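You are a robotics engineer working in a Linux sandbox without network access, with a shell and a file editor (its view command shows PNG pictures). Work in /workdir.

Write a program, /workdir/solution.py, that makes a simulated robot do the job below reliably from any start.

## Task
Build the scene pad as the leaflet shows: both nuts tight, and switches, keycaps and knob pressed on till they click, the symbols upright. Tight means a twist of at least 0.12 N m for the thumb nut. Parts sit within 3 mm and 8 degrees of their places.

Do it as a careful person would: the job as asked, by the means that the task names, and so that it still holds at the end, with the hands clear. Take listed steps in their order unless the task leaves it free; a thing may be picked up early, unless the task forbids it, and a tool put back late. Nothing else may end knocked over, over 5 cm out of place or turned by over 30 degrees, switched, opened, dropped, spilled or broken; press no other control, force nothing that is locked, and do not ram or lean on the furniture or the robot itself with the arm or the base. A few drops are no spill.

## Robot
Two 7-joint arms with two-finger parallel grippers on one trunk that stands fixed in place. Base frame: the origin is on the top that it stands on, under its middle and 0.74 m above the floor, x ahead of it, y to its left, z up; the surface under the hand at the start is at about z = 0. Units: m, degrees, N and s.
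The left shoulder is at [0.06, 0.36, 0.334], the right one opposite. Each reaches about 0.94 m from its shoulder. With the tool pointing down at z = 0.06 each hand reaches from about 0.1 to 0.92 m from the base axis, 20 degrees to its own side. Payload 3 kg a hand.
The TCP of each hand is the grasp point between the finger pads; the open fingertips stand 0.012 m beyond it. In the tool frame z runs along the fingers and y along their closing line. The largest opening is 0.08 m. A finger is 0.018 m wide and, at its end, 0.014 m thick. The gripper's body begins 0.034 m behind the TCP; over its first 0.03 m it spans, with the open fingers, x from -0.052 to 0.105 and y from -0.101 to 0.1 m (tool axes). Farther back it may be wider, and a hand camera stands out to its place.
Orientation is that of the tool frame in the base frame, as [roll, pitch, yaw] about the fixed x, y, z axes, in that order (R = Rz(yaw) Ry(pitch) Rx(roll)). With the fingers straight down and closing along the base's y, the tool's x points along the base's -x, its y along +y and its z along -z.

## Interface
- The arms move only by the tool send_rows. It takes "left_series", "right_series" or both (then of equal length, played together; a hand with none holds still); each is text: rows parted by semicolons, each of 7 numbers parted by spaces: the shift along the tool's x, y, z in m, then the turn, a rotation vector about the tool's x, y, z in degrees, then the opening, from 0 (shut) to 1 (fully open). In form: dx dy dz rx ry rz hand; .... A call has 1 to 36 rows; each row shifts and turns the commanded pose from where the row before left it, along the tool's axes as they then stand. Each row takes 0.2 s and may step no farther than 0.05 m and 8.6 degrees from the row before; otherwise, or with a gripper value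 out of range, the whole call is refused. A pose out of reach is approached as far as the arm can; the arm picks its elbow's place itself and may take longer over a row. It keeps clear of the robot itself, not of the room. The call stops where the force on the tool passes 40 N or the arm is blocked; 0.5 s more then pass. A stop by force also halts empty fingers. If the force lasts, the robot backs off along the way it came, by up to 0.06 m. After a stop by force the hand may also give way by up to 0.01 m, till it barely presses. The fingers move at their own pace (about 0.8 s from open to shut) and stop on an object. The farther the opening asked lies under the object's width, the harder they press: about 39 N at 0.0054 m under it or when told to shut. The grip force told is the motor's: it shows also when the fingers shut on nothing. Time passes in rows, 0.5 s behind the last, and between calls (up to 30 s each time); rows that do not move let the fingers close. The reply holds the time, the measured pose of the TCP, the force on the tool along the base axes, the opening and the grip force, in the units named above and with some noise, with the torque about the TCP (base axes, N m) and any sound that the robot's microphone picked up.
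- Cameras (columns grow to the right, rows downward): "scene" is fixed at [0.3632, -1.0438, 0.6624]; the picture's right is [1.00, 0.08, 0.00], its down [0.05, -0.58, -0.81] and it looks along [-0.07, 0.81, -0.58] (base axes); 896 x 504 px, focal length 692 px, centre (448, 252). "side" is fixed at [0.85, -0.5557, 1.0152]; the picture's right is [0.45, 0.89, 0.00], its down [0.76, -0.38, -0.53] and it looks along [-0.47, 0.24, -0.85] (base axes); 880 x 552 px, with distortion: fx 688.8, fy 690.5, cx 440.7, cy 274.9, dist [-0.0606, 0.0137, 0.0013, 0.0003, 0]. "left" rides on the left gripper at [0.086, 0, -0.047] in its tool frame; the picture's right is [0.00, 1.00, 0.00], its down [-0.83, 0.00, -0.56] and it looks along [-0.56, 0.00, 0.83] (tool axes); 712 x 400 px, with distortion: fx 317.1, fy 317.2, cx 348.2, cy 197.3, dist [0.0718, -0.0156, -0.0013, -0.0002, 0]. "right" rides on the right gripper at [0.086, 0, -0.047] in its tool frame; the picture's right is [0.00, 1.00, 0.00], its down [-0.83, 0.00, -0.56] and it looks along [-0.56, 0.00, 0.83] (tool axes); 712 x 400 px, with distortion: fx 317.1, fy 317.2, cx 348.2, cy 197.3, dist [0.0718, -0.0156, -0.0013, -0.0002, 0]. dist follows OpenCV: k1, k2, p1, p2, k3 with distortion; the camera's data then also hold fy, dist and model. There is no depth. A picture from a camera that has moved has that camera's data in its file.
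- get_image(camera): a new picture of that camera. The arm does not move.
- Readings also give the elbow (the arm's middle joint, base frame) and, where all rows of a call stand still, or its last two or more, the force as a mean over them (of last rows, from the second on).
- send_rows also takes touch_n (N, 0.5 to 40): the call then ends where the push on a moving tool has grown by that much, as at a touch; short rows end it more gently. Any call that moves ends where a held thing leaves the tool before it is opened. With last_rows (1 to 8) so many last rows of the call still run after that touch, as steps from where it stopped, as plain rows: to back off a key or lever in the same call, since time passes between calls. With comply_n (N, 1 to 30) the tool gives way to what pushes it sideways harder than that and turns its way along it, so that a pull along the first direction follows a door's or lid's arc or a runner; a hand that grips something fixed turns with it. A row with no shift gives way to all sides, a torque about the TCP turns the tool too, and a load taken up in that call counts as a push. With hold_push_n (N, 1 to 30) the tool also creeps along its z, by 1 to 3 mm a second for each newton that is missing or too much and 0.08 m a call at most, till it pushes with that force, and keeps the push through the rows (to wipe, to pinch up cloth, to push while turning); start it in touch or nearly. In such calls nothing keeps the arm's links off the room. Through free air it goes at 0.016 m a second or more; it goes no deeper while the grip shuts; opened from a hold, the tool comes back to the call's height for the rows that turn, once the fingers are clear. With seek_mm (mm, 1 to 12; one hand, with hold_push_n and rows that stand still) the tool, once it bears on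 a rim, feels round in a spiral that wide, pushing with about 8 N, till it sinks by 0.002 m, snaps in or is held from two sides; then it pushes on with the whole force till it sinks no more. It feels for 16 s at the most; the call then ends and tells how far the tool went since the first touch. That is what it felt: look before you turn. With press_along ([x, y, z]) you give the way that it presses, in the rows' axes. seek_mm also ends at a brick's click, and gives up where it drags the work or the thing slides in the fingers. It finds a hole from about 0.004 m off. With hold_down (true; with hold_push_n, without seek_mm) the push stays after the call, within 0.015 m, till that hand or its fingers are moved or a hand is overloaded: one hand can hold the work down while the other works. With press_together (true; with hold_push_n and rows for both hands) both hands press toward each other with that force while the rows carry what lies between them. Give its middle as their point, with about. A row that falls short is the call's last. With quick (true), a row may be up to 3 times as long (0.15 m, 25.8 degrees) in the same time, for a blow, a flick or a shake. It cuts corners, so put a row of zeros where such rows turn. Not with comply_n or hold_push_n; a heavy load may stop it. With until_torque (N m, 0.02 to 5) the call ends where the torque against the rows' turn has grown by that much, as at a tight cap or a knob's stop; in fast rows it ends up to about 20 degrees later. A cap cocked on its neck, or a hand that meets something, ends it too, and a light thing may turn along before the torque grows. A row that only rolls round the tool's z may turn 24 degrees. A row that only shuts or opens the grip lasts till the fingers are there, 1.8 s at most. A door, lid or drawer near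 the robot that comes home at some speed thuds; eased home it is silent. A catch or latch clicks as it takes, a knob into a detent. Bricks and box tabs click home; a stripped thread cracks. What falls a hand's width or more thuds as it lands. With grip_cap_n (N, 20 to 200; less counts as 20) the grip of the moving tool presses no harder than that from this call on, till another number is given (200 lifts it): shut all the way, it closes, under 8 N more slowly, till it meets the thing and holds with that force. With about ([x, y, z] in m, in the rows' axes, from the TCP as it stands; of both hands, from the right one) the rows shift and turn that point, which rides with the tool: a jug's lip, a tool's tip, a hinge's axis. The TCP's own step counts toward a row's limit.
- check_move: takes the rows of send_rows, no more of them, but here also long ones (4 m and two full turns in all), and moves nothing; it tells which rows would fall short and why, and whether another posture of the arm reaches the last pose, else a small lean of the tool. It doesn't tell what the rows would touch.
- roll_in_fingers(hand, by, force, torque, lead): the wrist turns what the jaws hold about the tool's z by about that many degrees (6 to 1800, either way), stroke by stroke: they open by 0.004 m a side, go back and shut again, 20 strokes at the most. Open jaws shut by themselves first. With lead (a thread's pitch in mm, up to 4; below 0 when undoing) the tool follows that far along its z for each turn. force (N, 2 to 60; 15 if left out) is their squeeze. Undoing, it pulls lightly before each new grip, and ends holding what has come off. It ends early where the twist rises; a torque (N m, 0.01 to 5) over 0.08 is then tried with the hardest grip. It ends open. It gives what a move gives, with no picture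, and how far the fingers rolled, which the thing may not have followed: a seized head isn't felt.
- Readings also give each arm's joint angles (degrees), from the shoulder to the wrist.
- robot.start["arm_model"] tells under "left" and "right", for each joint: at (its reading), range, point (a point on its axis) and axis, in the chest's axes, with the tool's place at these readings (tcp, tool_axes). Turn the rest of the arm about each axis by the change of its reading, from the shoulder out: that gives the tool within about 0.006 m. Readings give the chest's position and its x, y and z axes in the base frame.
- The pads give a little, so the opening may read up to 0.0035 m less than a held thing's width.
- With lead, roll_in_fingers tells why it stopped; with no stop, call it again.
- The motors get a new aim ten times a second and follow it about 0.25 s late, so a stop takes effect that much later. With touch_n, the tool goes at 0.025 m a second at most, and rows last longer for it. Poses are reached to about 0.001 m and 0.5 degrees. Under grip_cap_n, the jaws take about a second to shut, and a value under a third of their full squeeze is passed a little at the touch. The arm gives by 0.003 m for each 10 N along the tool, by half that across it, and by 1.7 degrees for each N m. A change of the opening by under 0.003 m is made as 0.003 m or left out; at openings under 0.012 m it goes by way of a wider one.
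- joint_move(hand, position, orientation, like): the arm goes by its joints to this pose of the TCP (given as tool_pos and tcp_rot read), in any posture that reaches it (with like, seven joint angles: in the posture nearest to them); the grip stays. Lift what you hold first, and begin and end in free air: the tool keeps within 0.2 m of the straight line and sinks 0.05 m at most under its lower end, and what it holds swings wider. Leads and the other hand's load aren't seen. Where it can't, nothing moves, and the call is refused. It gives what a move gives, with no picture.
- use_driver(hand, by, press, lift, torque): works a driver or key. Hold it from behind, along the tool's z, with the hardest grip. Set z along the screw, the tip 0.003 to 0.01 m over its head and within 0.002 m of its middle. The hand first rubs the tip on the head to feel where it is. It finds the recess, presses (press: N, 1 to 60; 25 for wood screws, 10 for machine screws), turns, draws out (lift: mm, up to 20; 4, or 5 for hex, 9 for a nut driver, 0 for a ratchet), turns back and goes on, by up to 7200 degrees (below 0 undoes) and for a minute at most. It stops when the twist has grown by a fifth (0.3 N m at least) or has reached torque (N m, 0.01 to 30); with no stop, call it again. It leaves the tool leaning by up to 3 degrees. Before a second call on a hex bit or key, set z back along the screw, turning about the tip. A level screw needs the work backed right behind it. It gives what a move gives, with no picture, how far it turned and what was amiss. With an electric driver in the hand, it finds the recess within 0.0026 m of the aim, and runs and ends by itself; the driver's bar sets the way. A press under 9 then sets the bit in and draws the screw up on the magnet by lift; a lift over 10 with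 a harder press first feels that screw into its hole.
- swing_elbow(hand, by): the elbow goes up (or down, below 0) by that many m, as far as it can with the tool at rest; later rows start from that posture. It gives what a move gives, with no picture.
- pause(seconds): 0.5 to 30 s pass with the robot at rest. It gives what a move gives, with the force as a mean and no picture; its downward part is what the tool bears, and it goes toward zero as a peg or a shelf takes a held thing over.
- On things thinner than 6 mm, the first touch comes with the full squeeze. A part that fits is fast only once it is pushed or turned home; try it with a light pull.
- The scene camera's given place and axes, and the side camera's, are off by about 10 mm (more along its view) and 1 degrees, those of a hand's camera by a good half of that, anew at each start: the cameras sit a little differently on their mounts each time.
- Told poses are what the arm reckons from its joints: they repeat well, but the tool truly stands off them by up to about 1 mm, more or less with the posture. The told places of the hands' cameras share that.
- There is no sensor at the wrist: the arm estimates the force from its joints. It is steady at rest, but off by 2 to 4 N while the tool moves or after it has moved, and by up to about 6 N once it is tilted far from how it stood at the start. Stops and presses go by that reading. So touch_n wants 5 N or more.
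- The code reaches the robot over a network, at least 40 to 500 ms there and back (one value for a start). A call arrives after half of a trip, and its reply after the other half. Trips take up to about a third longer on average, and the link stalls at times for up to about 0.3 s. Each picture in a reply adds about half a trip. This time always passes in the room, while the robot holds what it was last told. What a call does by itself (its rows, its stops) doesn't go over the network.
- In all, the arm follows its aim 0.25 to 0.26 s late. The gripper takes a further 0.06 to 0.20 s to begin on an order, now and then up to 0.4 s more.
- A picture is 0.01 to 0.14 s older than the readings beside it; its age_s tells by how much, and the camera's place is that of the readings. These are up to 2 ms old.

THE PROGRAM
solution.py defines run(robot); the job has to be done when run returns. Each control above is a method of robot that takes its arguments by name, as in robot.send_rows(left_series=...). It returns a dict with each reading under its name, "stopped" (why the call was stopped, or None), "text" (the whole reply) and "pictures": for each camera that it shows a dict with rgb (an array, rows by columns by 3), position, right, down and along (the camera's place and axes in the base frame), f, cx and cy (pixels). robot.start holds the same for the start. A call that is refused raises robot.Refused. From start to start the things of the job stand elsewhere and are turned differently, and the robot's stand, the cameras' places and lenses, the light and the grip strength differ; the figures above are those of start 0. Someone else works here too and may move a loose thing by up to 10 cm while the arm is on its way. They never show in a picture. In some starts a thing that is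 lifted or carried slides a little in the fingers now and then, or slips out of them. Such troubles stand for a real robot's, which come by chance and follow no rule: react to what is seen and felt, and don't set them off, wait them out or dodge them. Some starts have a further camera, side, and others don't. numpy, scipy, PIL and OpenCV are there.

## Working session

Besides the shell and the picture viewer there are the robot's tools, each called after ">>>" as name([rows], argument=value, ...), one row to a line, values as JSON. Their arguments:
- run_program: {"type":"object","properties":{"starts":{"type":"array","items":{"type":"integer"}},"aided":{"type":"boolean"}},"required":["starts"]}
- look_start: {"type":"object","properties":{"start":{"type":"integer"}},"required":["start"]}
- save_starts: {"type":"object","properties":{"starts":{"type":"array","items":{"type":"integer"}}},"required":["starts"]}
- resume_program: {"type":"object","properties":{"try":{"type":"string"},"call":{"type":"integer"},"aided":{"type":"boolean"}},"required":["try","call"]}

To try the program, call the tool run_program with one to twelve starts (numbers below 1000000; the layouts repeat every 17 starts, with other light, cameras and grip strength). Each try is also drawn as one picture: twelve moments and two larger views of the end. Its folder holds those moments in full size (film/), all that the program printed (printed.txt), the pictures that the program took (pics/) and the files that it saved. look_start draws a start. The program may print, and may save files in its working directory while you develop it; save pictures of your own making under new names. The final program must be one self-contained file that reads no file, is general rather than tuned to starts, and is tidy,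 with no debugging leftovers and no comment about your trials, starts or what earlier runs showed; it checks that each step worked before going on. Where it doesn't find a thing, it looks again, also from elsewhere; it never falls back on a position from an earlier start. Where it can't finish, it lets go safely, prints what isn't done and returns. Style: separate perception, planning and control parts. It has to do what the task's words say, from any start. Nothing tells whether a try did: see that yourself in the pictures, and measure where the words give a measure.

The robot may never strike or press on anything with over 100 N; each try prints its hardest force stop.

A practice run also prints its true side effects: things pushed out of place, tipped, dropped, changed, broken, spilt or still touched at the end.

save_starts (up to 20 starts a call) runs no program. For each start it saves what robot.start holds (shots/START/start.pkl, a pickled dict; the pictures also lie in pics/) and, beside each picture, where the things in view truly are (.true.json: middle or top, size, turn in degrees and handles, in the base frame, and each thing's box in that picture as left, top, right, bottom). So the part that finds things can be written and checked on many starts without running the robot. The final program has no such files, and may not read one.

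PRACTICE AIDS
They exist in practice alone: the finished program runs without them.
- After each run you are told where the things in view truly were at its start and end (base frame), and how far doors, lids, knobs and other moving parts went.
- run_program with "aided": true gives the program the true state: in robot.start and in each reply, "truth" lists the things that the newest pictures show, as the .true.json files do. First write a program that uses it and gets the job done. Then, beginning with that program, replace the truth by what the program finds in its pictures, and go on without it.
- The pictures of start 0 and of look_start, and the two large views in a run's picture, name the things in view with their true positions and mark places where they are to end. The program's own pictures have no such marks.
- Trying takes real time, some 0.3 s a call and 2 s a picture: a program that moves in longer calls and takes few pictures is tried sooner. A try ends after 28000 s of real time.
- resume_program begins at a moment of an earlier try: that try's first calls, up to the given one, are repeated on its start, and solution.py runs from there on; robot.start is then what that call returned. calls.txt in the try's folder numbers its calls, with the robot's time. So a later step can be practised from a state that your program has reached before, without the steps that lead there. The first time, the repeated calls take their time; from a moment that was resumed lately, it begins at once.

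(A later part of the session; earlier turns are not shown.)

View /workdir/runs/052_start104/film.png

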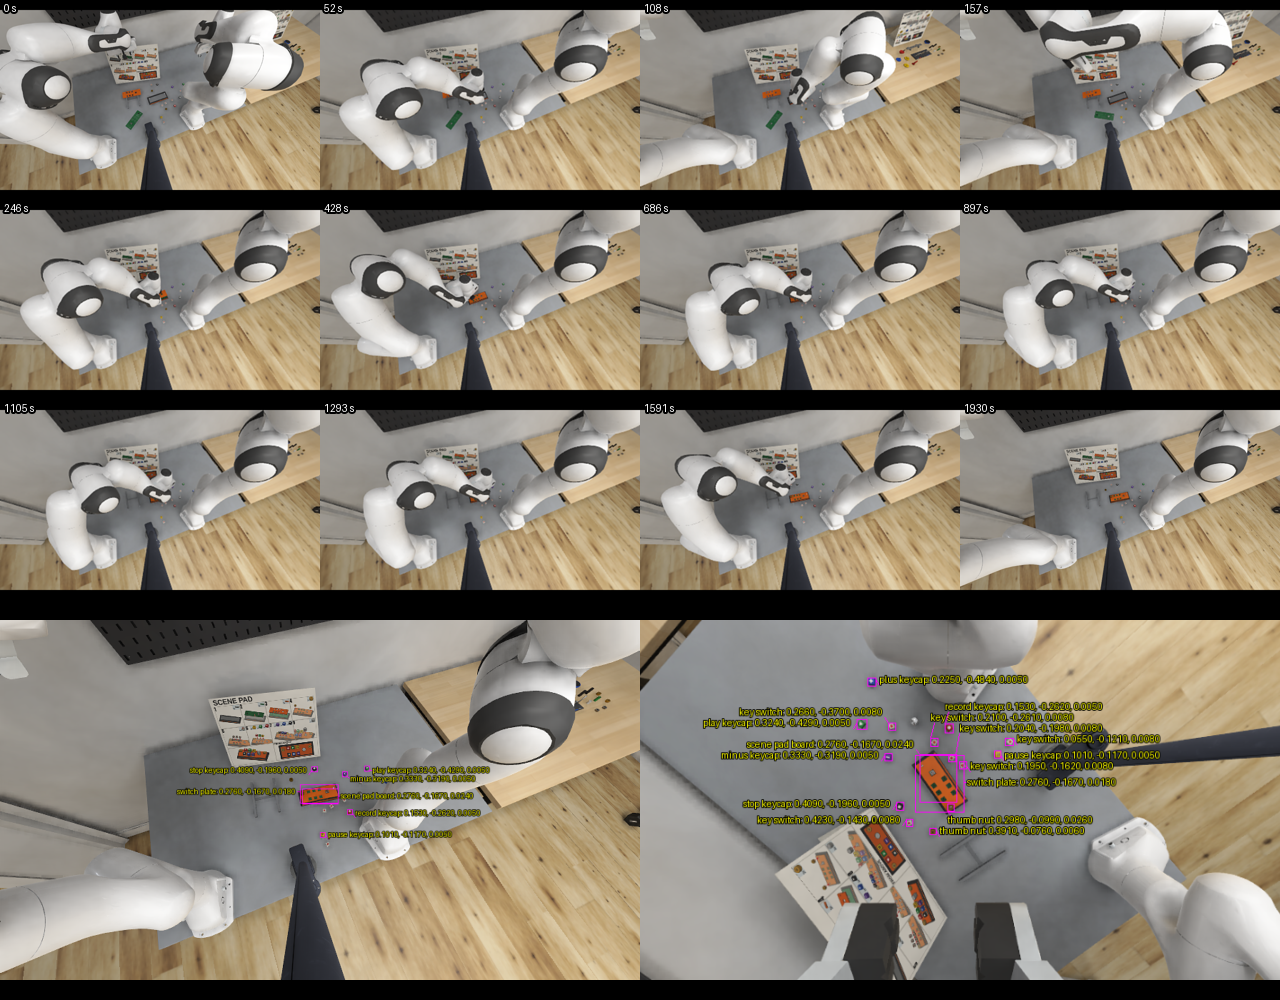

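```bash
cd /workdir; sed -n 255,420p runs/052_start104/log.txt | cut -c1-260
```

```text
> mount (left nut) 
> portray_pad () 
< outlook (left, [62.639 31.86   0.457 92.695  8.526 83.489 15.   ]) 0.1s
   #159 285.5 l 5 rows  [275.1, -126.9, 85.5] [179.8, 0.5, 90.0] q [61, 22, 4, 131, -4, 26, -21]  F [-0.6, -1.5, 0.0] Mz -0.04 gap 70.0 
   #160 287.9 l joint  [297.1, -171.4, 186.7] [-179.9, -29.2, 135.0] q [62, 32, 1, 93, 8, 83, 15]  dq [0, 0, 0, 0, 0, 0, 0] F [-1.2, -3.5, -1.0] Mz -0.25 gap 70.0 
   #161 picture 35
  fit track_pad built_edges  [35] [276.25 -150.07 0.24 | 0.04 0.10 -90.10] 1.00/107 moved [-0.16 0.28 0.07 | 0.04 0.10 -0.25]
> find (nut) 
> examine (nut, [362.12 -129.17 0.00 | 0.00 0.00 0.00]) 
< outlook (left, [ 55.6    26.635   2.677 122.516  -2.337  30.895  15.   ]) 0.1s
   #162 290.7 l joint  [359.6, -126.6, 85.3] [180.0, -0.1, 134.8] q [57, 27, 2, 122, -1, 31, 14]  dq [1, 0, -1, 0, 1, 0, -1] F [0.8, -0.9, 0.2] Mz 0.00 gap 70.0 
   #163 picture 36
  discover nut 36 [362.64 -128.11 -0.54 | 0.00 0.00 0.00] 0.86/36 from [362.72 -127.56 0.00 | 0.00 0.00 0.00]
< examine (nut, [362.64 -128.11 -0.54 | 0.00 0.00 0.00]) 0.2s
< find (nut, [362.64 -128.11 -0.54 | 0.00 0.00 0.00]) 0.2s
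< to_seat (Plan(5 l [-0.00 0.00 16.90 | 180.00 0.00 120.00]), Plan(6 l [-0.00 0.00 16.90 | 180.00 0.00 150.00]), Plan(7 l [-0.00 0.00 16.90 | 180.00 0.00 180.00]) ..288) 0.4s
> try_to_take (nut, [362.64 -128.11 -0.54 | 0.00 0.00 0.00], Plan(5 l [-0.00 0.00 16.90 | 180.00 0.00 120.00])) 
> take (nut, [362.64 -128.11 -0.54 | 0.00 0.00 0.00], Plan(5 l [-0.00 0.00 16.90 | 180.00 0.00 120.00])) 
   #164 292.9 l joint  [362.3, -128.4, 84.8] [-180.0, -0.2, 119.8] q [56, 27, 2, 122, -2, 32, -1]  dq [0, 0, 0, 0, 0, 0, 0] F [-0.5, -1.7, 0.7] Mz -0.14 gap 70.0 
   #165 294.2 l 1 rows {'grip_cap_n': 40} [362.4, -128.3, 84.6] [-180.0, -0.2, 119.9] q [56, 27, 2, 122, -2, 32, -1]  F [-0.4, -1.7, 0.7] Mz -0.15 gap 30.0 
   #166 picture 37
  fit <genexpr> nut_edges [37] [362.19 -128.29 -0.52 | 0.00 -0.00 0.66] 0.83/36 moved [0.55 -0.18 -0.52 | 0.00 -0.00 0.66]
  fit locate nut_marks [37] [362.14 -128.25 -0.49 | 0.00 0.00 0.66] 0.89/36 moved [-0.05 0.05 0.03 | 0.00 0.00 -0.00]
   #167 check every row is in reach
   #168 296.5 l 4 rows  [361.5, -128.3, 34.7] [-180.0, -0.3, 119.9] q [56, 34, 2, 120, -2, 26, 0]  F [-1.3, -1.8, 1.1] Mz -0.12 gap 30.0 
   #169 picture 38
  fit <genexpr> nut_edges [38] [362.23 -128.35 -0.28 | 0.01 0.00 -1.39] 0.89/36 moved [0.04 -0.05 -0.28 | 0.01 0.00 -1.39]
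  fit locate nut_marks [38] [362.33 -128.54 -0.37 | 0.01 0.01 -1.39] 0.92/36 moved [0.10 -0.19 -0.08 | 0.00 0.00 -0.00]
   #170 298.2 l 2 rows  [361.5, -128.3, 34.8] [-180.0, -0.2, 119.9] q [56, 34, 2, 120, -2, 26, 0]  F [-1.2, -1.9, 1.1] Mz -0.15 gap 30.0 
   #171 300.0 l 5 rows  [361.9, -127.7, 32.7] [-179.9, 0.5, 119.9] q [56, 34, 2, 121, -2, 25, 0]  F [-1.5, -1.7, 1.7] Mz -0.06 gap 30.0 
   #172 304.9 l 22 rows {'touch_n': 5} [362.2, -128.7, 12.4] [-179.9, 0.5, 119.9] q [56, 37, 2, 120, -2, 23, 0]  F [0.8, -1.4, 0.3] Mz -0.20 gap 30.0 stopped in row 21 (left hand): the force on the tool changed by as much as was asked
   #173 306.4 l 5 rows {'touch_n': 5} [361.7, -127.9, 12.3] [180.0, 0.4, 119.9] q [56, 37, 2, 120, -2, 23, 0]  F [0.4, -1.9, 1.2] Mz -0.17 gap 30.0 stopped in row 3 (left hand): the force on the tool changed by as much as was asked
< touch True 0.0s
   #174 307.5 l 2 rows  [361.6, -128.0, 16.6] [-179.9, 0.5, 119.9] q [56, 36, 2, 120, -2, 24, 0]  F [0.5, -1.8, -0.7] Mz -0.25 gap 30.0 
   #175 308.7 l 1 rows {'grip_cap_n': 40} [361.7, -128.3, 17.7] [-179.9, 0.5, 119.9] q [56, 36, 2, 120, -2, 24, 0]  F [0.5, -2.1, 2.0] Mz -0.28 gap 16.7 
   #176 310.5 l 5 rows  [361.8, -127.8, 29.0] [-179.9, 0.5, 119.9] q [56, 34, 2, 120, -2, 25, 0]  F [-0.1, -1.5, -1.1] Mz -0.19 gap 16.7 
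   #177 312.3 l 5 rows  [361.8, -127.3, 84.7] [-179.9, 0.5, 119.9] q [56, 27, 3, 122, -2, 30, 0]  F [1.0, -1.4, -0.7] Mz -0.02 gap 16.7 
   #178 picture 39
  fit recognise nut_marks [39] [362.40 -128.02 66.83 | 0.12 0.04 -0.00] 0.96/28 moved [0.28 -0.57 0.05 | 0.01 0.01 -0.00]
< try_to_take True 0.2s
> insert (left nut, [-70.00 12.00 20.60 | 0.00 0.00 90.00]) 
   #179 314.5 l 5 rows  [287.1, -79.5, 85.5] [-180.0, -0.1, 120.0] q [58, 18, 4, 138, -3, 24, 5]  F [0.3, -1.3, 0.9] Mz -0.01 gap 16.7 
   #180 picture 40
  fit recognise nut_marks [40] [288.20 -80.11 67.89 | 0.63 0.18 0.04] 1.00/28 moved [0.00 0.01 0.01 | 0.01 0.01 -0.00]
  fit track_pad built_edges  [40] [275.91 -150.39 0.22 | 0.03 0.19 -90.05] 0.99/81 moved [0.33 -0.34 -0.01 | 0.03 0.19 0.05]
   #181 316.1 l 2 rows  [287.3, -79.6, 85.5] [180.0, 0.7, 120.0] q [58, 18, 4, 139, -3, 23, 5]  F [0.1, -1.0, 0.7] Mz 0.04 gap 16.7 
   #182 317.2 l 2 rows  [287.4, -79.3, 67.3] [180.0, 0.7, 119.9] q [59, 21, 4, 138, -3, 21, 5]  F [1.5, -1.2, 1.8] Mz 0.03 gap 16.7 
   #183 318.9 l 4 rows  [287.6, -79.7, 55.0] [180.0, 0.7, 120.0] q [59, 22, 3, 138, -4, 19, 5]  F [0.5, -1.6, 1.7] Mz 0.04 gap 16.7 
   #184 picture 41
  fit recognise nut_marks [41] [288.47 -80.06 37.18 | -0.04 -0.09 0.02] 1.00/28 moved [-0.02 0.02 0.02 | 0.00 0.01 -0.00]
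  fit track_pad built_edges  [41] [275.90 -150.30 -0.01 | 0.03 0.13 -90.03] 1.00/49 moved [-0.09 -0.01 -0.23 | 0.03 0.13 0.02]
   #185 321.1 l 5 rows  [287.0, -80.5, 55.3] [180.0, 0.7, 120.0] q [59, 22, 3, 138, -4, 19, 5]  F [1.0, -2.1, 1.1] Mz -0.01 gap 16.7 
   #186 322.9 l 5 rows  [287.2, -80.6, 54.7] [180.0, 0.0, 120.0] q [59, 23, 3, 137, -4, 20, 6]  F [-0.1, -2.2, 1.4] Mz -0.02 gap 16.7 
   #187 326.4 l 16 rows {'touch_n': 5} [287.0, -80.2, 42.9] [180.0, 0.0, 120.0] q [59, 25, 3, 137, -4, 19, 6]  F [0.3, -1.2, 2.5] Mz 0.04 gap 16.7 stopped in row 14 (left hand): the force on the tool changed by as much as was asked
   #188 327.8 l 6 rows {'touch_n': 5} [287.0, -80.2, 42.9] [180.0, 0.0, 120.0] q [59, 25, 3, 137, -4, 19, 6]  F [0.6, -1.3, 2.5] Mz 0.02 gap 16.7 stopped in row 3 (left hand): the force on the tool changed by as much as was asked
< touch True 0.0s
   #189 picture 42
  fit recognise nut_marks [42] [287.76 -80.46 25.07 | 0.54 0.20 0.03] 0.96/28 moved [-0.06 0.06 0.07 | -0.06 -0.03 0.00]
  fit track_pad built_edges  [42] [275.68 -150.24 0.06 | 0.07 0.08 -89.79] 1.00/39 moved [-0.06 -0.21 0.06 | 0.07 0.08 0.24]
  ENTERED left nut left 42 over 4.34 table 0.13 seat-held in tool [ 0.38 -0.19  4.3 ] pad z 0.06
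> fasten (left nut) 
> screw_tight (left nut) 
   #190 357.9 l roll_in_fingers {'by': 450, 'lead': 0.8, 'torque': 0.2, 'force': 40} [288.6, -79.9, 41.9] [179.5, -0.3, 29.4] q [32, 28, 26, 135, -35, 22, -63]  F [-0.2, -2.9, 0.3] Mz -0.08 gap 27.7 fingers rolled: 450.0 / strokes: 4
< screw (450.0000, ) 0.1s
   #191 359.1 l 2 rows  [287.1, -80.6, 41.9] [179.9, 0.0, 29.3] q [31, 29, 27, 135, -34, 23, -64]  F [0.4, -2.5, 0.0] Mz -0.04 gap 27.7 
   #192 388.8 l roll_in_fingers {'by': 450, 'lead': 0.8, 'torque': 0.2, 'force': 40} [288.8, -78.2, 42.1] [180.0, 0.3, -60.7] q [11, 37, 45, 132, -54, 32, -141]  F [0.9, -1.7, 1.3] Mz -0.08 gap 27.7 fingers rolled: 450.0 / strokes: 4
< screw (450.0000, ) 0.1s
   #193 390.1 l 3 rows  [286.6, -80.7, 39.8] [179.6, 0.0, -60.7] q [12, 37, 45, 132, -54, 31, -140]  F [-0.4, -0.2, 1.1] Mz 0.03 gap 27.7 
   #194 427.9 l roll_in_fingers {'by': 450, 'lead': 0.8, 'torque': 0.2, 'force': 40} [287.0, -79.1, 38.6] [179.3, 0.7, 29.4] q [25, 31, 32, 135, -41, 23, -59]  F [-0.3, -1.5, 0.1] Mz 0.02 gap 27.9 fingers rolled: 450.0 / strokes: 4
< screw (450.0000, ) 0.1s
   #195 429.1 l 2 rows  [286.4, -80.3, 39.6] [179.9, -0.1, 29.4] q [26, 30, 32, 134, -41, 24, -59]  F [-0.8, -1.5, -0.1] Mz 0.07 gap 27.9 
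   #196 458.8 l roll_in_fingers {'by': 450, 'lead': 0.8, 'torque': 0.2, 'force': 40} [288.3, -76.9, 39.7] [-180.0, -0.5, -61.0] q [10, 38, 46, 133, -58, 32, -139]  F [-0.7, -1.3, 0.1] Mz 0.04 gap 27.6 fingers rolled: 450.0 / strokes: 4
< screw (450.0000, ) 0.1s
   #197 460.4 l 4 rows  [287.7, -80.7, 37.5] [-179.9, 0.0, -61.0] q [10, 39, 46, 132, -57, 32, -139]  F [-0.9, -1.3, -1.6] Mz -0.04 gap 27.6 
   #198 495.2 l roll_in_fingers {'by': 450, 'lead': 0.8, 'torque': 0.2, 'force': 40} [288.7, -78.5, 35.6] [180.0, 0.0, -5.0] q [19, 34, 38, 133, -48, 27, -88]  F [-0.1, -1.8, 1.1] Mz 0.07 gap 27.7 fingers rolled: 346.0 / strokes: 4 / stopped: the twist at the 
< screw (346.0000, the twist at the wrist rose to the torque asked for) 0.1s
   #199 496.6 l 3 rows  [287.1, -80.0, 38.0] [-179.9, 0.0, -5.0] q [19, 34, 38, 133, -48, 28, -88]  F [0.2, -0.9, 0.7] Mz 0.01 gap 27.7 
   #200 508.6 l roll_in_fingers {'by': 450, 'lead': 0.8, 'torque': 0.2, 'force': 40} [287.0, -79.1, 37.8] [180.0, 0.0, -8.3] q [18, 34, 39, 133, -49, 28, -91]  F [0.2, -1.4, -1.3] Mz -0.01 gap 26.5 fingers rolled: 1.0 / strokes: 2 / stopped: the twist at the w
< screw (1.0000, the twist at the wrist rose to the torque asked for) 0.0s
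   #201 509.7 l 2 rows  [286.4, -80.0, 37.5] [180.0, 0.0, -8.3] q [18, 34, 39, 133, -49, 28, -91]  F [0.8, -1.6, -1.4] Mz -0.02 gap 26.5 
   #202 528.5 l roll_in_fingers {'by': 90, 'lead': 0.8, 'torque': 0.3, 'force': 40} [292.2, -81.5, 36.1] [-179.9, 0.0, -77.7] q [8, 41, 48, 131, -60, 34, -155]  F [1.0, -1.6, 0.6] Mz -0.01 gap 0.0 fingers rolled: 62.0 / strokes: 2 / stopped: the grip shut on n
< screw (62.0000, the grip shut on nothing) 0.0s
   #203 529.9 l 1 rows {'grip_cap_n': 40} [292.2, -81.5, 36.0] [-179.9, 0.0, -77.7] q [8, 41, 48, 131, -60, 34, -155]  F [0.8, -1.7, 0.6] Mz 0.01 gap 23.0 
> mount (right nut) 
> portray_pad () 
< outlook (left, [ 79.557  10.316  -4.382 130.89  -45.334  40.277 -69.   ]) 0.1s
   #204 531.7 l 5 rows  [291.5, -81.8, 85.7] [-179.9, 0.0, -77.6] q [2, 35, 56, 134, -52, 38, -160]  F [-1.1, -0.7, 0.2] Mz -0.21 gap 23.0 
   #205 533.9 l joint  [343.5, -88.2, 121.8] [-158.2, -14.0, -34.2] q [42, 20, 21, 129, -51, 44, -109]  dq [-1, 0, 1, 0, 0, 1, 0] F [-0.8, -1.3, -0.3] Mz 0.06 gap 23.0 
   #206 536.0 l joint  [245.0, -150.8, 186.6] [-179.9, -29.2, 0.2] q [82, 10, -6, 131, -45, 40, -69]  dq [2, 0, -2, 0, 1, 0, 0] F [-0.4, 0.8, -0.3] Mz -0.16 gap 23.0 
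   #207 picture 43
  fit track_pad built_edges  [43] [277.76 -152.58 0.34 | -0.00 0.00 -98.30] 0.36/107 moved [2.28 1.87 0.34 | -0.00 0.00 -8.27]
  fit track_pad built_edges  [43] [279.21 -142.55 0.51 | -0.01 -0.02 -98.31] 0.49/99 moved [-7.75 3.31 0.52 | -0.01 -0.02 -8.28]
> find (nut) 
> examine (nut, [156.43 -180.55 0.00 | 0.00 0.00 0.00]) 
< outlook (left, [ 82.344  23.759  -2.626 127.681   2.21   28.6   -57.   ]) 0.1s
   #208 538.7 l joint  [158.9, -178.2, 85.1] [-180.0, 0.0, 45.3] q [80, 24, 0, 128, 0, 29, -55]  dq [-2, 0, 2, 0, -2, 0, 2] F [1.7, -0.6, 2.1] Mz 0.08 gap 23.0 
   #209 picture 44
  discover nut 44 [152.43 -181.38 -0.63 | 0.00 0.00 0.00] 0.91/36 from [154.84 -180.33 0.00 | 0.00 0.00 0.00]
< examine (nut, [152.43 -181.38 -0.63 | 0.00 0.00 0.00]) 0.2s
< find (nut, [152.43 -181.38 -0.63 | 0.00 0.00 0.00]) 0.2s
< to_seat (Plan(7 l [0.00 0.00 16.90 | 180.00 0.00 30.00]), Plan(7 l [0.00 0.00 16.90 | 180.00 0.00 60.00]), Plan(7 l [0.00 0.00 16.90 | 180.00 0.00 30.00]) ..216) 0.3s
> try_to_take (nut, [152.43 -181.38 -0.63 | 0.00 0.00 0.00], Plan(7 l [0.00 0.00 16.90 | 180.00 0.00 30.00])) 
> take (nut, [152.43 -181.38 -0.63 | 0.00 0.00 0.00], Plan(7 l [0.00 0.00 16.90 | 180.00 0.00 30.00])) 
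   #210 540.8 l joint  [152.8, -181.1, 85.2] [180.0, -0.1, 29.7] q [77, 24, 3, 127, -3, 29, -68]  dq [-2, 0, 2, 0, -2, 0, 1] F [1.1, -1.2, -0.1] Mz 0.15 gap 23.0 
   #211 542.0 l 1 rows {'grip_cap_n': 40} [152.7, -181.1, 85.3] [180.0, 0.0, 29.8] q [77, 24, 3, 127, -3, 29, -68]  F [1.1, -1.0, 0.0] Mz 0.13 gap 29.0 
   #212 picture 45
  fit <genexpr> nut_edges [45] [152.23 -181.45 -0.47 | -0.00 -0.00 0.81] 0.75/36 moved [-0.20 -0.07 -0.47 | -0.00 -0.00 0.81]
  fit locate nut_marks [45] [152.32 -181.42 -0.37 | -0.00 0.00 0.81] 1.00/36 moved [0.09 0.03 0.10 | -0.00 0.00 -0.00]
   #213 check every row is in reach
   #214 544.3 l 4 rows  [151.0, -182.0, 34.0] [180.0, -0.1, 30.3] q [77, 31, 3, 126, -4, 23, -66]  F [0.4, -0.4, 0.3] Mz 0.10 gap 29.0 
   #215 picture 46
  fit <genexpr> nut_edges [46] [152.12 -181.41 -0.12 | 0.00 -0.00 1.12] 0.89/36 moved [-0.11 0.04 -0.12 | 0.00 -0.00 1.12]
  fit locate nut_marks [46] [152.14 -181.39 -0.08 | -0.00 0.00 1.12] 1.00/36 moved [0.03 0.02 0.05 | -0.00 0.00 -0.00]
   #216 545.9 l 2 rows  [151.0, -181.9, 34.1] [180.0, -0.1, 30.3] q [77, 31, 3, 126, -4, 23, -66]  F [0.1, -0.5, 0.4] Mz 0.07 gap 29.0 
   #217 547.9 l 5 rows  [151.6, -180.9, 33.0] [180.0, -0.1, 30.3] q [77, 31, 3, 126, -4, 23, -66]  F [2.2, -1.4, 1.8] Mz 0.04 gap 29.0 
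   #218 552.6 l 22 rows {'touch_n': 5} [151.9, -181.3, 12.2] [180.0, -0.1, 30.3] q [77, 34, 3, 125, -4, 21, -66]  F [0.7, -2.2, 0.3] Mz 0.12 gap 29.0 stopped in row 19 (left hand): the force on the tool changed by as much as was asked
   #219 554.0 l 5 rows {'touch_n': 5} [152.0, -181.3, 12.2] [180.0, -0.1, 30.3] q [77, 34, 3, 125, -4, 21, -66]  F [0.7, -1.7, 0.8] Mz 0.13 gap 29.0 stopped in row 3 (left hand): the force on the tool changed by as much as was asked
< touch True 0.0s
   #220 555.2 l 2 rows  [151.8, -181.4, 16.6] [180.0, -0.1, 30.3] q [77, 34, 3, 125, -4, 22, -66]  F [-0.5, -3.4, -1.3] Mz 0.02 gap 29.0 
   #221 556.4 l 1 rows {'grip_cap_n': 40} [151.8, -181.4, 16.5] [-180.0, -0.1, 29.8] q [77, 34, 3, 125, -5, 22, -66]  F [-0.3, -3.3, -0.5] Mz 0.04 gap 16.8 
   #222 558.2 l 5 rows  [151.6, -180.9, 28.7] [-180.0, -0.1, 29.8] q [77, 32, 3, 126, -5, 23, -66]  F [0.1, -0.1, -0.8] Mz 0.10 gap 16.8 
   #223 560.0 l 5 rows  [151.6, -181.0, 85.7] [-180.0, -0.1, 29.8] q [75, 24, 5, 127, -4, 29, -67]  F [0.3, -2.4, -1.7] Mz -0.03 gap 16.8 
   #224 picture 47
  fit recognise nut_marks [47] [152.04 -181.25 68.70 | -0.04 0.05 0.01] 1.00/28 moved [-0.29 -0.07 0.09 | -0.03 0.05 -0.00]
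< try_to_take True 0.2s
> insert (right nut, [70.00 12.00 20.60 | 0.00 0.00 120.00]) 
   #225 562.6 l 7 rows  [280.6, -213.0, 84.5] [179.8, 0.0, 51.5] q [70, 32, -1, 113, 1, 35, -60]  F [0.2, 0.0, 0.2] Mz -0.06 gap 16.8 
   #226 picture 48
  fit recognise nut_marks [48] [280.76 -213.46 67.89 | -0.29 -0.03 21.73] 1.00/28 moved [0.05 0.02 0.03 | 0.00 0.01 0.00]
  fit track_pad built_edges  [48] [279.20 -142.86 -0.17 | -0.08 -0.04 -98.35] 0.56/80 moved [0.30 0.04 -0.69 | -0.08 -0.04 -0.03]
  fit track_pad built_edges  [48] [279.21 -142.86 -0.17 | -0.08 -0.04 -98.35] 0.56/80 moved [0.30 0.04 -0.68 | -0.08 -0.04 -0.04]
   #227 564.3 l 2 rows  [280.5, -213.0, 85.7] [179.8, 0.0, 51.5] q [70, 32, -1, 113, 1, 35, -60]  F [-0.3, 0.0, 0.2] Mz -0.06 gap 16.8 
   #228 565.5 l 2 rows  [280.8, -212.9, 64.9] [179.9, -0.1, 51.5] q [70, 34, -1, 112, 1, 33, -60]  F [0.7, -2.6, 0.3] Mz -0.02 gap 16.8 
   #229 567.0 l 4 rows  [280.5, -213.7, 53.6] [179.9, -0.1, 51.5] q [70, 36, -1, 112, 1, 32, -60]  F [-1.3, -1.6, -0.2] Mz 0.02 gap 16.8 
   #230 picture 49
  fit recognise nut_marks [49] [280.79 -213.97 36.77 | -0.10 -0.03 21.74] 1.00/28 moved [0.01 -0.00 0.02 | 0.00 -0.00 0.00]
  fit track_pad built_edges  [49] [279.15 -142.67 -0.15 | -0.15 0.01 -98.25] 0.77/69 moved [-0.18 -0.09 0.02 | -0.15 0.01 0.10]
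   #231 569.6 l 16 rows {'touch_n': 5} [280.6, -213.8, 49.3] [-180.0, -0.1, 51.5] q [70, 36, -1, 112, 1, 32, -60]  F [-1.2, -2.1, 1.6] Mz 0.01 gap 16.8 stopped in row 7 (left hand): the force on the tool changed by as much as was asked
   #232 571.1 l 12 rows {'touch_n': 5} [280.7, -214.0, 49.3] [-180.0, -0.1, 51.5] q [70, 36, -1, 112, 0, 32, -60]  F [-1.4, -2.1, 1.5] Mz 0.06 gap 16.8 stopped in row 3 (left hand): the force on the tool changed by as much as was asked
< touch True 0.0s
   #233 572.5 l 3 rows  [280.9, -213.8, 53.5] [179.9, -0.1, 51.5] q [70, 36, -1, 112, 0, 32, -60]  F [-0.2, -1.6, 0.5] Mz 0.03 gap 16.8 
   #234 picture 50
  fit recognise nut_marks [50] [280.89 -213.85 36.78 | -0.09 -0.04 21.73] 1.00/28 moved [0.01 0.01 0.00 | 0.01 -0.01 0.00]
  fit track_pad built_edges  [50] [279.15 -142.71 -0.07 | -0.11 -0.00 -98.27] 0.77/69 moved [0.04 0.01 0.08 | -0.11 -0.00 -0.02]
   #235 574.7 l 5 rows  [279.4, -213.7, 53.8] [-179.6, 0.0, 51.5] q [69, 36, 0, 112, 1, 33, -60]  F [0.5, -1.5, 1.2] Mz 0.04 gap 16.8 
   #236 576.4 l 5 rows  [280.4, -214.5, 53.6] [-180.0, -0.1, 51.5] q [70, 36, 0, 112, 0, 32, -60]  F [-0.8, -0.6, 1.4] Mz 0.14 gap 16.8 
   #237 578.2 l 5 rows  [280.5, -214.1, 53.7] [-180.0, -0.1, 51.5] q [70, 36, 0, 112, 0, 32, -60]  F [0.4, -1.2, 1.9] Mz 0.10 gap 16.8 
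   #238 580.4 l 16 rows {'touch_n': 5} [280.5, -214.8, 49.4] [-180.0, -0.1, 51.5] q [69, 37, 0, 112, 0, 32, -60]  F [-0.2, -1.7, 2.4] Mz 0.08 gap 16.8 stopped in row 7 (left hand): the force on the tool changed by as much as was asked
   #239 582.0 l 13 rows {'touch_n': 5} [280.2, -214.4, 49.4] [-180.0, -0.1, 51.5] q [69, 36, 0, 112, 0, 32, -60]  F [0.0, -1.7, 1.3] Mz 0.04 gap 16.8 stopped in row 4 (left hand): the force on the tool changed by as much as was asked
< touch True 0.0s
   #240 583.5 l 3 rows  [280.4, -214.2, 53.8] [179.9, -0.1, 51.5] q [69, 36, 0, 112, 0, 32, -59]  F [-0.4, -1.0, 0.1] Mz 0.02 gap 16.8 
   #241 picture 51
  fit recognise nut_marks [51] [280.61 -214.62 37.07 | -0.04 -0.04 21.77] 1.00/28 moved [0.02 0.02 0.01 | 0.01 -0.01 0.00]
  fit track_pad built_edges  [51] [279.18 -142.85 0.11 | -0.12 0.00 -98.26] 0.76/67 moved [0.14 0.05 0.17 | -0.12 0.00 0.01]
   #242 585.7 l 5 rows  [281.1, -212.6, 53.5] [-179.6, 0.0, 51.5] q [69, 36, 0, 112, 0, 33, -60]  F [0.1, -1.9, 0.1] Mz 0.05 gap 16.8 
   #243 587.5 l 5 rows  [281.0, -212.9, 53.7] [-180.0, -0.1, 51.5] q [69, 36, 0, 112, 0, 32, -60]  F [0.4, -2.1, -1.0] Mz 0.04 gap 16.8 
   #244 589.6 l 16 rows {'touch_n': 5} [281.0, -213.0, 49.4] [-180.0, -0.1, 51.5] q [69, 36, 0, 112, 0, 32, -59]  F [-0.5, -1.3, 1.2] Mz 0.04 gap 16.8 stopped in row 7 (left hand): the force on the tool changed by as much as was asked
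   #245 591.2 l 13 rows {'touch_n': 5} [281.0, -213.4, 49.4] [-180.0, -0.1, 51.5] q [69, 36, 0, 112, 0, 32, -59]  F [-0.6, -1.4, 0.4] Mz 0.06 gap 16.8 stopped in row 4 (left hand): the force on the tool changed by as much as was asked
< touch True 0.0s
   #246 592.6 l 3 rows  [280.8, -213.0, 53.9] [179.9, -0.1, 51.5] q [69, 36, 0, 112, 0, 32, -59]  F [-1.3, -1.7, -2.0] Mz 0.00 gap 16.8 
   #247 picture 52
  fit recognise nut_marks [52] [281.42 -213.37 36.77 | -0.03 -0.05 21.74] 1.00/28 moved [0.03 0.02 0.02 | 0.00 0.00 0.00]
  fit track_pad built_edges  [52] [279.23 -142.87 -0.29 | -0.11 0.07 -98.28] 0.76/70 moved [0.01 0.05 -0.40 | -0.11 0.07 -0.02]
   #248 594.8 l 5 rows  [280.5, -213.9, 53.4] [-180.0, -0.1, 51.5] q [69, 36, 0, 112, 0, 32, -59]  F [0.3, -1.8, 0.1] Mz 0.00 gap 16.8 
   #249 597.0 l 16 rows {'touch_n': 5} [280.6, -214.4, 49.2] [-180.0, -0.1, 51.5] q [69, 36, 0, 112, 0, 32, -59]  F [1.0, -2.8, 1.1] Mz -0.11 gap 16.8 stopped in row 7 (left hand): the force on the tool changed by as much as was asked
   #250 598.4 l 12 rows {'touch_n': 5} [280.8, -214.1, 49.2] [-180.0, -0.1, 51.5] q [69, 36, 0, 112, 0, 32, -59]  F [1.0, -2.0, 0.4] Mz -0.14 gap 16.8 stopped in row 3 (left hand): the force on the tool changed by as much as was asked
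```

```bash
cd /workdir; cat src/c_watch.py
```

```text
PAD_BOX = np.array([176, 76, 16]) * MM
LOOK_ALIKES = {"nut": ["pause"], "pause": ["nut"], "knob": ["stop"], "stop": ["knob"], "record": ["switch"],
               "switch": ["stop", "record", "knob"]}
Portrait = namedtuple("Portrait", "arm view pad")            # a view of the pad from above, and the pad's pose in it


def unlikeness(kind, blob):
    names = [kind.name] + LOOK_ALIKES.get(kind.name, [])
    return names.index(blob.name) if blob.name in names else np.inf


class Bench:
    """What is known about the table: the pad, the leaflet, the loose parts and the ground not yet searched."""

    def __init__(self, leaflet, pad):
        self.leaflet, self.pad = leaflet, pad
        self.mounted = []
        self.sheets = {"board": None, "plate": None}        # those that lie loose, with their poses once seen
        self.rest = None                                    # where the plate lay on its rails
        self.blobs = []
        self.suspect = None                                 # where a part fell, till one is taken again
        self.astray = set()                                 # names of the kinds that fell or were missed
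        self.letdowns = []                                  # poses at which a part was expected but wasn't there
        self.underside = np.zeros(3)                        # which way it faces, if the last part was laid on its side
        self.search_anew()

    def search_anew(self):
        cells = ground((0, 0), 0.52, 0.04).reshape(-1, 3)
        cells = apply(self.pad, cells[(np.abs(cells[:, :2]) > (0.12, 0.07)).any(1)]) * [1, 1, 0]
        self.unseen = cells[self.in_the_open(cells, 0.025)]

    def in_the_open(self, places, margin):
        """Whether the places are on the table round the pad, and neither under nor behind the leaflet."""
        x, y, _ = apply(inv(self.leaflet), places).T
        near = (np.abs(apply(inv(self.pad), places)[..., :2]) < np.array([0.56, 0.38]) - 1.6 * margin).all(-1)
        return near & ((np.abs(x) > LEAFLET_WIDTH / 2 + margin) | (y < -margin))

    def note(self, view):
        """Replaces what was known by what the view shows, as far as it shows it well."""
        eye = place_of(view.camera)
        self.note_sheets(view)
        view = view.without(box_corners(self.pad, PAD_BOX), box_corners(self.pad, (0.155, 0.05, 0.04)))
        for pose in self.sheets.values():
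            if pose is not None:
                view.hide(box_corners(pose, (*SHEET, PLATE_THICK), 2 * MM))

        def shown(places):
            around = np.reshape(places, (-1, 1, 3)) + square(36, z=8)
            near = (np.abs(around - eye)[..., :2] < min(1.5 * eye[2], 0.33)).all((1, 2))
            return near & view.plan(np.ones(view.hidden.shape, np.uint8), around).all(1)

        fresh = [blob for blob in blobs(view) if self.in_the_open(blob.place, 0) and not self._is_rail(blob)]
        kept = []
        for old in self.blobs:
            twins = [k for k, new in enumerate(fresh) if norm(new.place - old.place) < 0.018]
            if twins and fresh[twins[0]].distance > (1.3 if fresh[twins[0]].alone >= old.alone else 0.7) * old.distance:
                fresh[twins[0]] = old
            elif not twins and not shown(old.place)[0]:
                kept.append(old)
        self.blobs = kept + fresh
        if len(self.unseen):
            self.unseen = self.unseen[~shown(self.unseen)]

    def _is_rail(self, blob):
        return blob.name == "knob" and self.rest is not None and norm(self.rails()[:, :2] - blob.place[:2], axis=1).min() < 0.01

    def rails(self):
        """Balls for the rails under the plate, which may reach out to either side till the plate is seen closely."""
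        rest, ahead = (self.sheets.get("plate"), 0.14) if self.rest is None else (self.rest, 0.04)
        places = [] if rest is None else itertools.product((-0.045, 0.045), np.arange(-0.135, ahead, 0.01), [0])
        return np.reshape([(*apply(rest, place)[:2], 0.006, 0.007) for place in places], (-1, 4))

    def note_sheets(self, view):
        eye = place_of(view.camera)
        for name in self.sheets:
            if eye[2] > 0.2:
                stencil = sheet_stencil(SHEET_COLOURS[name], 10)
                pose, score = best_match([view], stencil, eye, min(1.6 * eye[2], 0.7), 5 * MM, range(0, 180, 6))
                if score > 0.75:
                    self.sheets[name] = raised(pose, 8 * MM)

    def leads(self, kind, unlikely=False):
        """Rough poses at which such a part may lie, the likeliest first."""
        if kind.name in SHEET_COLOURS:
            return [pose for pose in [self.sheets.get(kind.name)] if pose is not None]
        middle = place_of(self.pad) if self.suspect is None else self.suspect
        ranked = sorted(self.blobs, key=lambda blob: (not blob.alone, unlikeness(kind, blob), norm(blob.place - middle)))
        return [frame(blob.place) for blob in ranked if unlikely or blob.alone and unlikeness(kind, blob) < np.inf]

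    def lump(self, kind):
        """The rough pose of a thing that has the colours of a part gone astray, though no known outline; or None."""
        alike = [blob for blob in self.blobs if blob.alone and blob.name == kind.name != "knob"]
        return frame(alike[0].place) if alike and kind.name in self.astray else None

    def false_leads(self):
        return [a for a, b in itertools.combinations(self.letdowns, 2) if apart(a, b) < 0.012]

    def as_laid(self, kind, pose):
        """A knob on its side looks the same from both ends, but its underside faces the way it was laid."""
        return pose @ turn("z", 180 * (kind is KNOB_ON_SIDE and pose[:3, 0] @ self.underside < 0))

    def at_pad(self, sheet):
        """Whether a sheet at this pose leaves no room for a finger between itself and the pad."""
        rim = apply(inv(self.pad) @ sheet, patch(*np.divide(SHEET, MM), rim=1))
        return (np.abs(rim[:, :2]) < PAD_BOX[:2] / 2 + 0.026).all(1).any()

    def other_lies(self, kind, pose):
        """The fallen kinds that have to be reckoned with at this pose."""
        alike = any(unlikeness(kind, blob) < np.inf for blob in self.blobs if apart(frame(blob.place), pose) < 0.015)
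        return FALLEN.get(kind.name, []) if alike and kind.name in self.astray else []

    def neighbours(self, part):
        """Kinds and rough poses of the small parts that lie close to this one, the nearest first."""
        others = [(SMALL_KINDS[blob.name], frame(blob.place)) for blob in self.blobs if blob.alone]
        return sorted((pair for pair in others if 0.015 < apart(pair[1], part) < 0.13), key=lambda pair: apart(pair[1], part))

    def next_to_search(self):
        """The unseen place nearest to the suspect one, or else to the pad; it then counts as searched."""
        middle = place_of(self.pad) if self.suspect is None else self.suspect
        place = self.unseen[norm(self.unseen - middle, axis=1).argmin()]
        self.unseen = self.unseen[norm(self.unseen - place, axis=1) > 0.06]
        return place

    def taken(self, kind, pose):
        self.blobs = [blob for blob in self.blobs if apart(frame(blob.place), pose) > 0.015]
        self.sheets.pop(kind.name, None)
        self.suspect, self.letdowns = None, []
        if kind is PLATE and self.rest is None and pose[2, 3] > 8 * MM:
            self.rest = pose

    def laid_down(self, kind, pose):
        if kind.name in SHEET_COLOURS:
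            self.sheets[kind.name] = pose
        else:
            self.blobs.append(Blob(apply(pose, (0, 0, 8 * MM)) * [1, 1, 0], kind.name, 0.2, True))
            self.underside = pose[:3, 2 if tilt_of(pose) > 45 else 0]

    def missed(self, kind):
        self.astray.add(kind.name)
        self.search_anew()

    def dropped(self, kind, place):
        """A part fell near this place: the search starts there."""
        if kind.name in SHEET_COLOURS:
            self.sheets[kind.name] = None
        self.missed(kind)
        self.suspect = place * [1, 1, 0]

    def clutter(self, but=None):
        """Balls that stand for what lies on the table, without the part at the given pose."""
        balls = [(*blob.place[:2], 0.006, 0.0125) for blob in self.blobs
                 if (blob.alone or blob.name != "knob") and (but is None or apart(frame(blob.place), but) > 0.015)]
        balls += [(*apply(self.pad, (*pin, 0.031)), 0.006) for pin in STUDS + [SHAFT] * bool(self.mounted)]
        balls += [(*apply(self.pad @ seat.pose, (0, 0, seat.kind.size[2] - 0.007)), 0.0105) for seat in self.mounted[2:]]
        slabs = [(self.pad, PAD_BOX, 0.003)] + [(self.pad, SHEET, PLATE_Z - 0.01)] * (len(self.mounted) >= 2)
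        slabs += [(pose, SHEET, 0.0) for pose in self.sheets.values()
                  if pose is not None and (but is None or apart(pose, but) > 0.03)]
        for pose, size, height in slabs:
            places = np.meshgrid(*(np.linspace(-0.5, 0.5, count) * (side - 0.018) for side, count in zip(size, (12, 4))))
            balls += [(*apply(pose, (x, y, height)), 0.01) for x, y in zip(*map(np.ravel, places))]
        return np.r_[balls, self.rails()]

    @property
    def top(self):
        """The edges and the stencil of the pad as far as it is built."""
        if len(self.mounted) >= 2:
            return partial(built_edges, self.mounted), sheet_stencil("orange", PLATE_Z / MM)
        if self.mounted:
            return covered_base_edges, sheet_stencil("green", DECK_Z / MM)
        return base_edges, BASE_STENCIL

    def track_pad(self, views, wide=False):
        """Measures the pad anew, since it slides easily. Tells whether it was found."""
        edges, stencil = self.top
        guess = level(*place_of(self.pad), yaw_of(self.pad))
        if wide:
            yaws = yaw_of(guess) + np.arange(-60, 61, 4)
            guess = best_match(views, stencil, place_of(guess), 0.25, 3 * MM, yaws)[0]
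        for reaches, needed in (((5, 3, 2, 1.5), 0.7), ((20, 15, 10, 7, 5, 3, 2, 1.5), 0.42)):
            sighting = settle(edges, views, guess, (4 * MM, 4 * MM, 1.5 * MM, 0.3, 0.3, 3), reaches)
            if sighting.support > needed and sighting.count > 24:
                self.pad = sighting.pose
                return True
        return False

    def relief(self, points):
        """Heights of the pad, as far as it is built, at points of its frame."""
        boxes = [((0, 0), PAD_BOX[:2], 9 * MM), ((0, 0), SHEET, PLATE_Z)]
        boxes += [(pin, 6 * MM, top) for pin, top in zip(STUDS + [SHAFT], (STUD_TOP, STUD_TOP, SHAFT_TOP))]
        for seat in self.mounted[2:]:
            top = seat.pose[2, 3] + seat.kind.size[2]
            boxes += [(seat.pose[:2, 3], seat.kind.width, top - 3.5 * MM * (seat.kind is SWITCH)), (seat.pose[:2, 3], 5 * MM, top)]
        return np.max([top * (np.abs(points[..., :2] - middle) < np.divide(size, 2)).all(-1) for middle, size, top in boxes], 0)

    def stray(self, portrait, view):
        """Points of the pad's frame that fill a thing which has come to lie on or at the pad since the portrait; or None."""
        grid = ground((0, 0), 0.12, MM)[55:-55] + (0, 0, 0.025)
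        (old, was_shown), (new, shown) = (
            [own.plan(image, apply(pad, grid)) for image in (cv2.GaussianBlur(own.tints, (0, 0), 0.8), np.ones(own.hidden.shape))]
            for own, pad in ((portrait.view, portrait.pad), (view, self.pad)))
        weights, leeway = np.float32([0.6, 1, 0.7]), np.ones((3, 3))
        change = norm((new - np.clip(new, cv2.erode(old, leeway), cv2.dilate(old, leeway))) * weights, axis=2)
        change = np.where(self.relief(grid) > 0, change, np.minimum(change, 1.3 * norm(new * weights, axis=2)))
        odd = ramp(change, 0.1, 0.22) * (was_shown * shown > 0)
        lumps = cv2.GaussianBlur(odd, (0, 0), 5)
        points = grid[(odd > 0.5) & (norm(grid - grid.reshape(-1, 3)[lumps.argmax()], axis=2) < 0.016)]
        if lumps.max() < 0.25 or not len(points):
            return None
        rays = points - place_of(inv(self.pad) @ view.camera)
        layers = [points + rays * (z - 0.025) / rays[:, 2:] for z in np.arange(0.046, 0.005, -0.002)]
        return next(layer for layer in layers if layer[0, 2] < np.percentile(self.relief(layer), 70) + 7 * MM)
```

```bash
cd /workdir; for r in runs/052_*; do echo $r; grep -h "roll_in_fingers" $r/log.txt | sed -E "s/.*'by': (-?[0-9]+), 'lead': -?0.8, 'torque': ([0-9.]+).*gap ([0-9.]+) fingers rolled: (-?[0-9.]+) \/ strokes: ([0-9]+)(.*)/\1:\4(\5)\6/; s/ \/ stopped: the twist at the wrist rose to the torque asked for/T/; s/\.0\(/(/" | tr '\n' ' ' | cut -c1-700; echo; done
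```

```text
runs/052_start102
450:450(3) 450:450(4) 450:450(4) 450:450(4) 450:366(5)T 450:2(2)T 90:90(3) 450:450(4) 450:450(4) 450:450(4) 450:450(4) 450:375(5)T 450:2(2)T 90:90(2) 

runs/052_start104
450:450(4) 450:450(4) 450:450(4) 450:450(4) 450:346(4)T 450:1(2)T 90:62(2) / stopped: the grip shut on nothing 

runs/052_start105
450:450(4) 450:450(4) 450:450(4) 450:450(4) 450:342(4)T 450:2(2)T 90:1(2)T 450:450(4) 450:450(4) 450:450(4) 450:450(4) 450:346(4)T 450:2(2)T 90:2(2)T 

runs/052_start106
450:450(4) 450:450(4) 450:450(4) 450:450(4) 450:337(4)T 450:2(2)T 90:1(2)T 450:450(4) 450:450(4) 450:450(4) 450:450(4) 450:322(4)T 450:2(2)T 90:60(4)T 

runs/052_start108
450:450(4) 450:450(4) 450:450(4) 450:450(4) 450:337(4)T 450:2(2)T 90:90(3) 450:450(4) 450:450(4) 450:450(4) 450:450(4) 450:360(5)T 450:2(2)T 90:90(2) 

runs/052_start110
450:450(4) 450:450(4) 450:450(4) 450:450(4) 450:365(5)T 450:1(2)T 90:90(2) 450:450(4) 450:450(4) 450:450(4) 450:450(4) 450:361(5)T 450:1(2)T 90:2(2)T 

runs/052_start111
450:450(4) 450:450(4) 450:450(4) 450:450(4) 450:346(4)T    #208 470.3 l roll_in_fingers {'by': 450, 'lead': 0.8, 'torque': 0.2, 'force': 40} [240.1, 70.4, 37.8] [-179.9, -0.3, -8.7] q [8, 19, 36, 158, -63, 12, -84]  F [-2.1, 0.4, 0.6] Mz -0.04 gap 16.3 stopped: the force on the tool passed its limit at 40 N (the readings are from after the stop); the commanded pose is now the measured one / fingers rolled: 0.0 / strokes: 0 450:2(2)T 450:2(2)T 90:1(2)T 450:450(4) 450:450(4) 450:450(4) 450:450(4) 450:346(4)T 450:2(2)T 90:90(3) 

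runs/052_start112
450:450(4) 450:450(4) 450:450(4) 450:450(4) 450:365(5)T 450:1(2)T 90:90(2) 450:450(4) 450:450(4) 450:450(4)    #246 645.9 l roll_in_fingers {'by': 450, 'lead': 0.8, 'torque': 0.2, 'force': 40} [238.0, -70.5, 39.9] [-179.8, 0.0, -0.2] q [23, 30, 37, 139, -47, 24, -79]  F [-1.5, 2.2, -0.1] Mz 0.00 gap 16.6 stopped: the force on the tool passed its limit at 40 N (the readings are from after the stop); the commanded pose is now the measured one / fingers rolled: 0.0 / strokes: 0 450:450(4) 450:376(5)T 450:2(2)T 90:90(2) 

runs/052_start115
450:450(4) 450:450(4) 450:450(4) 450:450(4) 450:361(4)T 450:2(2)T 90:90(2) 450:450(4) 450:450(4) 450:450(4) 450:450(4) 450:322(4)T 450:23(2)T 90:90(2) 

runs/052_start116
450:450(4) 450:450(4) 450:450(4) 450:450(4) 450:357(5)T 450:2(2)T 90:90(2) 450:450(4) 450:450(4) 450:450(4) 450:450(4) 450:355(5)T 450:2(2)T 90:90(2) 

runs/052_start117
450:450(4) 450:450(4) 450:450(4) 450:450(4) 450:362(4)T 450:1(2)T 90:90(2) 450:450(4) 450:450(4) 450:450(4) 450:450(4) 450:341(4)T 450:90(4)T 90:90(2) 

runs/052_start118
450:450(4) 450:450(4) 450:450(4) 450:450(4) 450:350(5)T 450:2(2)T 90:90(3) 450:450(4) 450:450(4) 450:450(4) 450:450(4) 450:360(5)T 450:1(2)T 90:2(2)T 
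```

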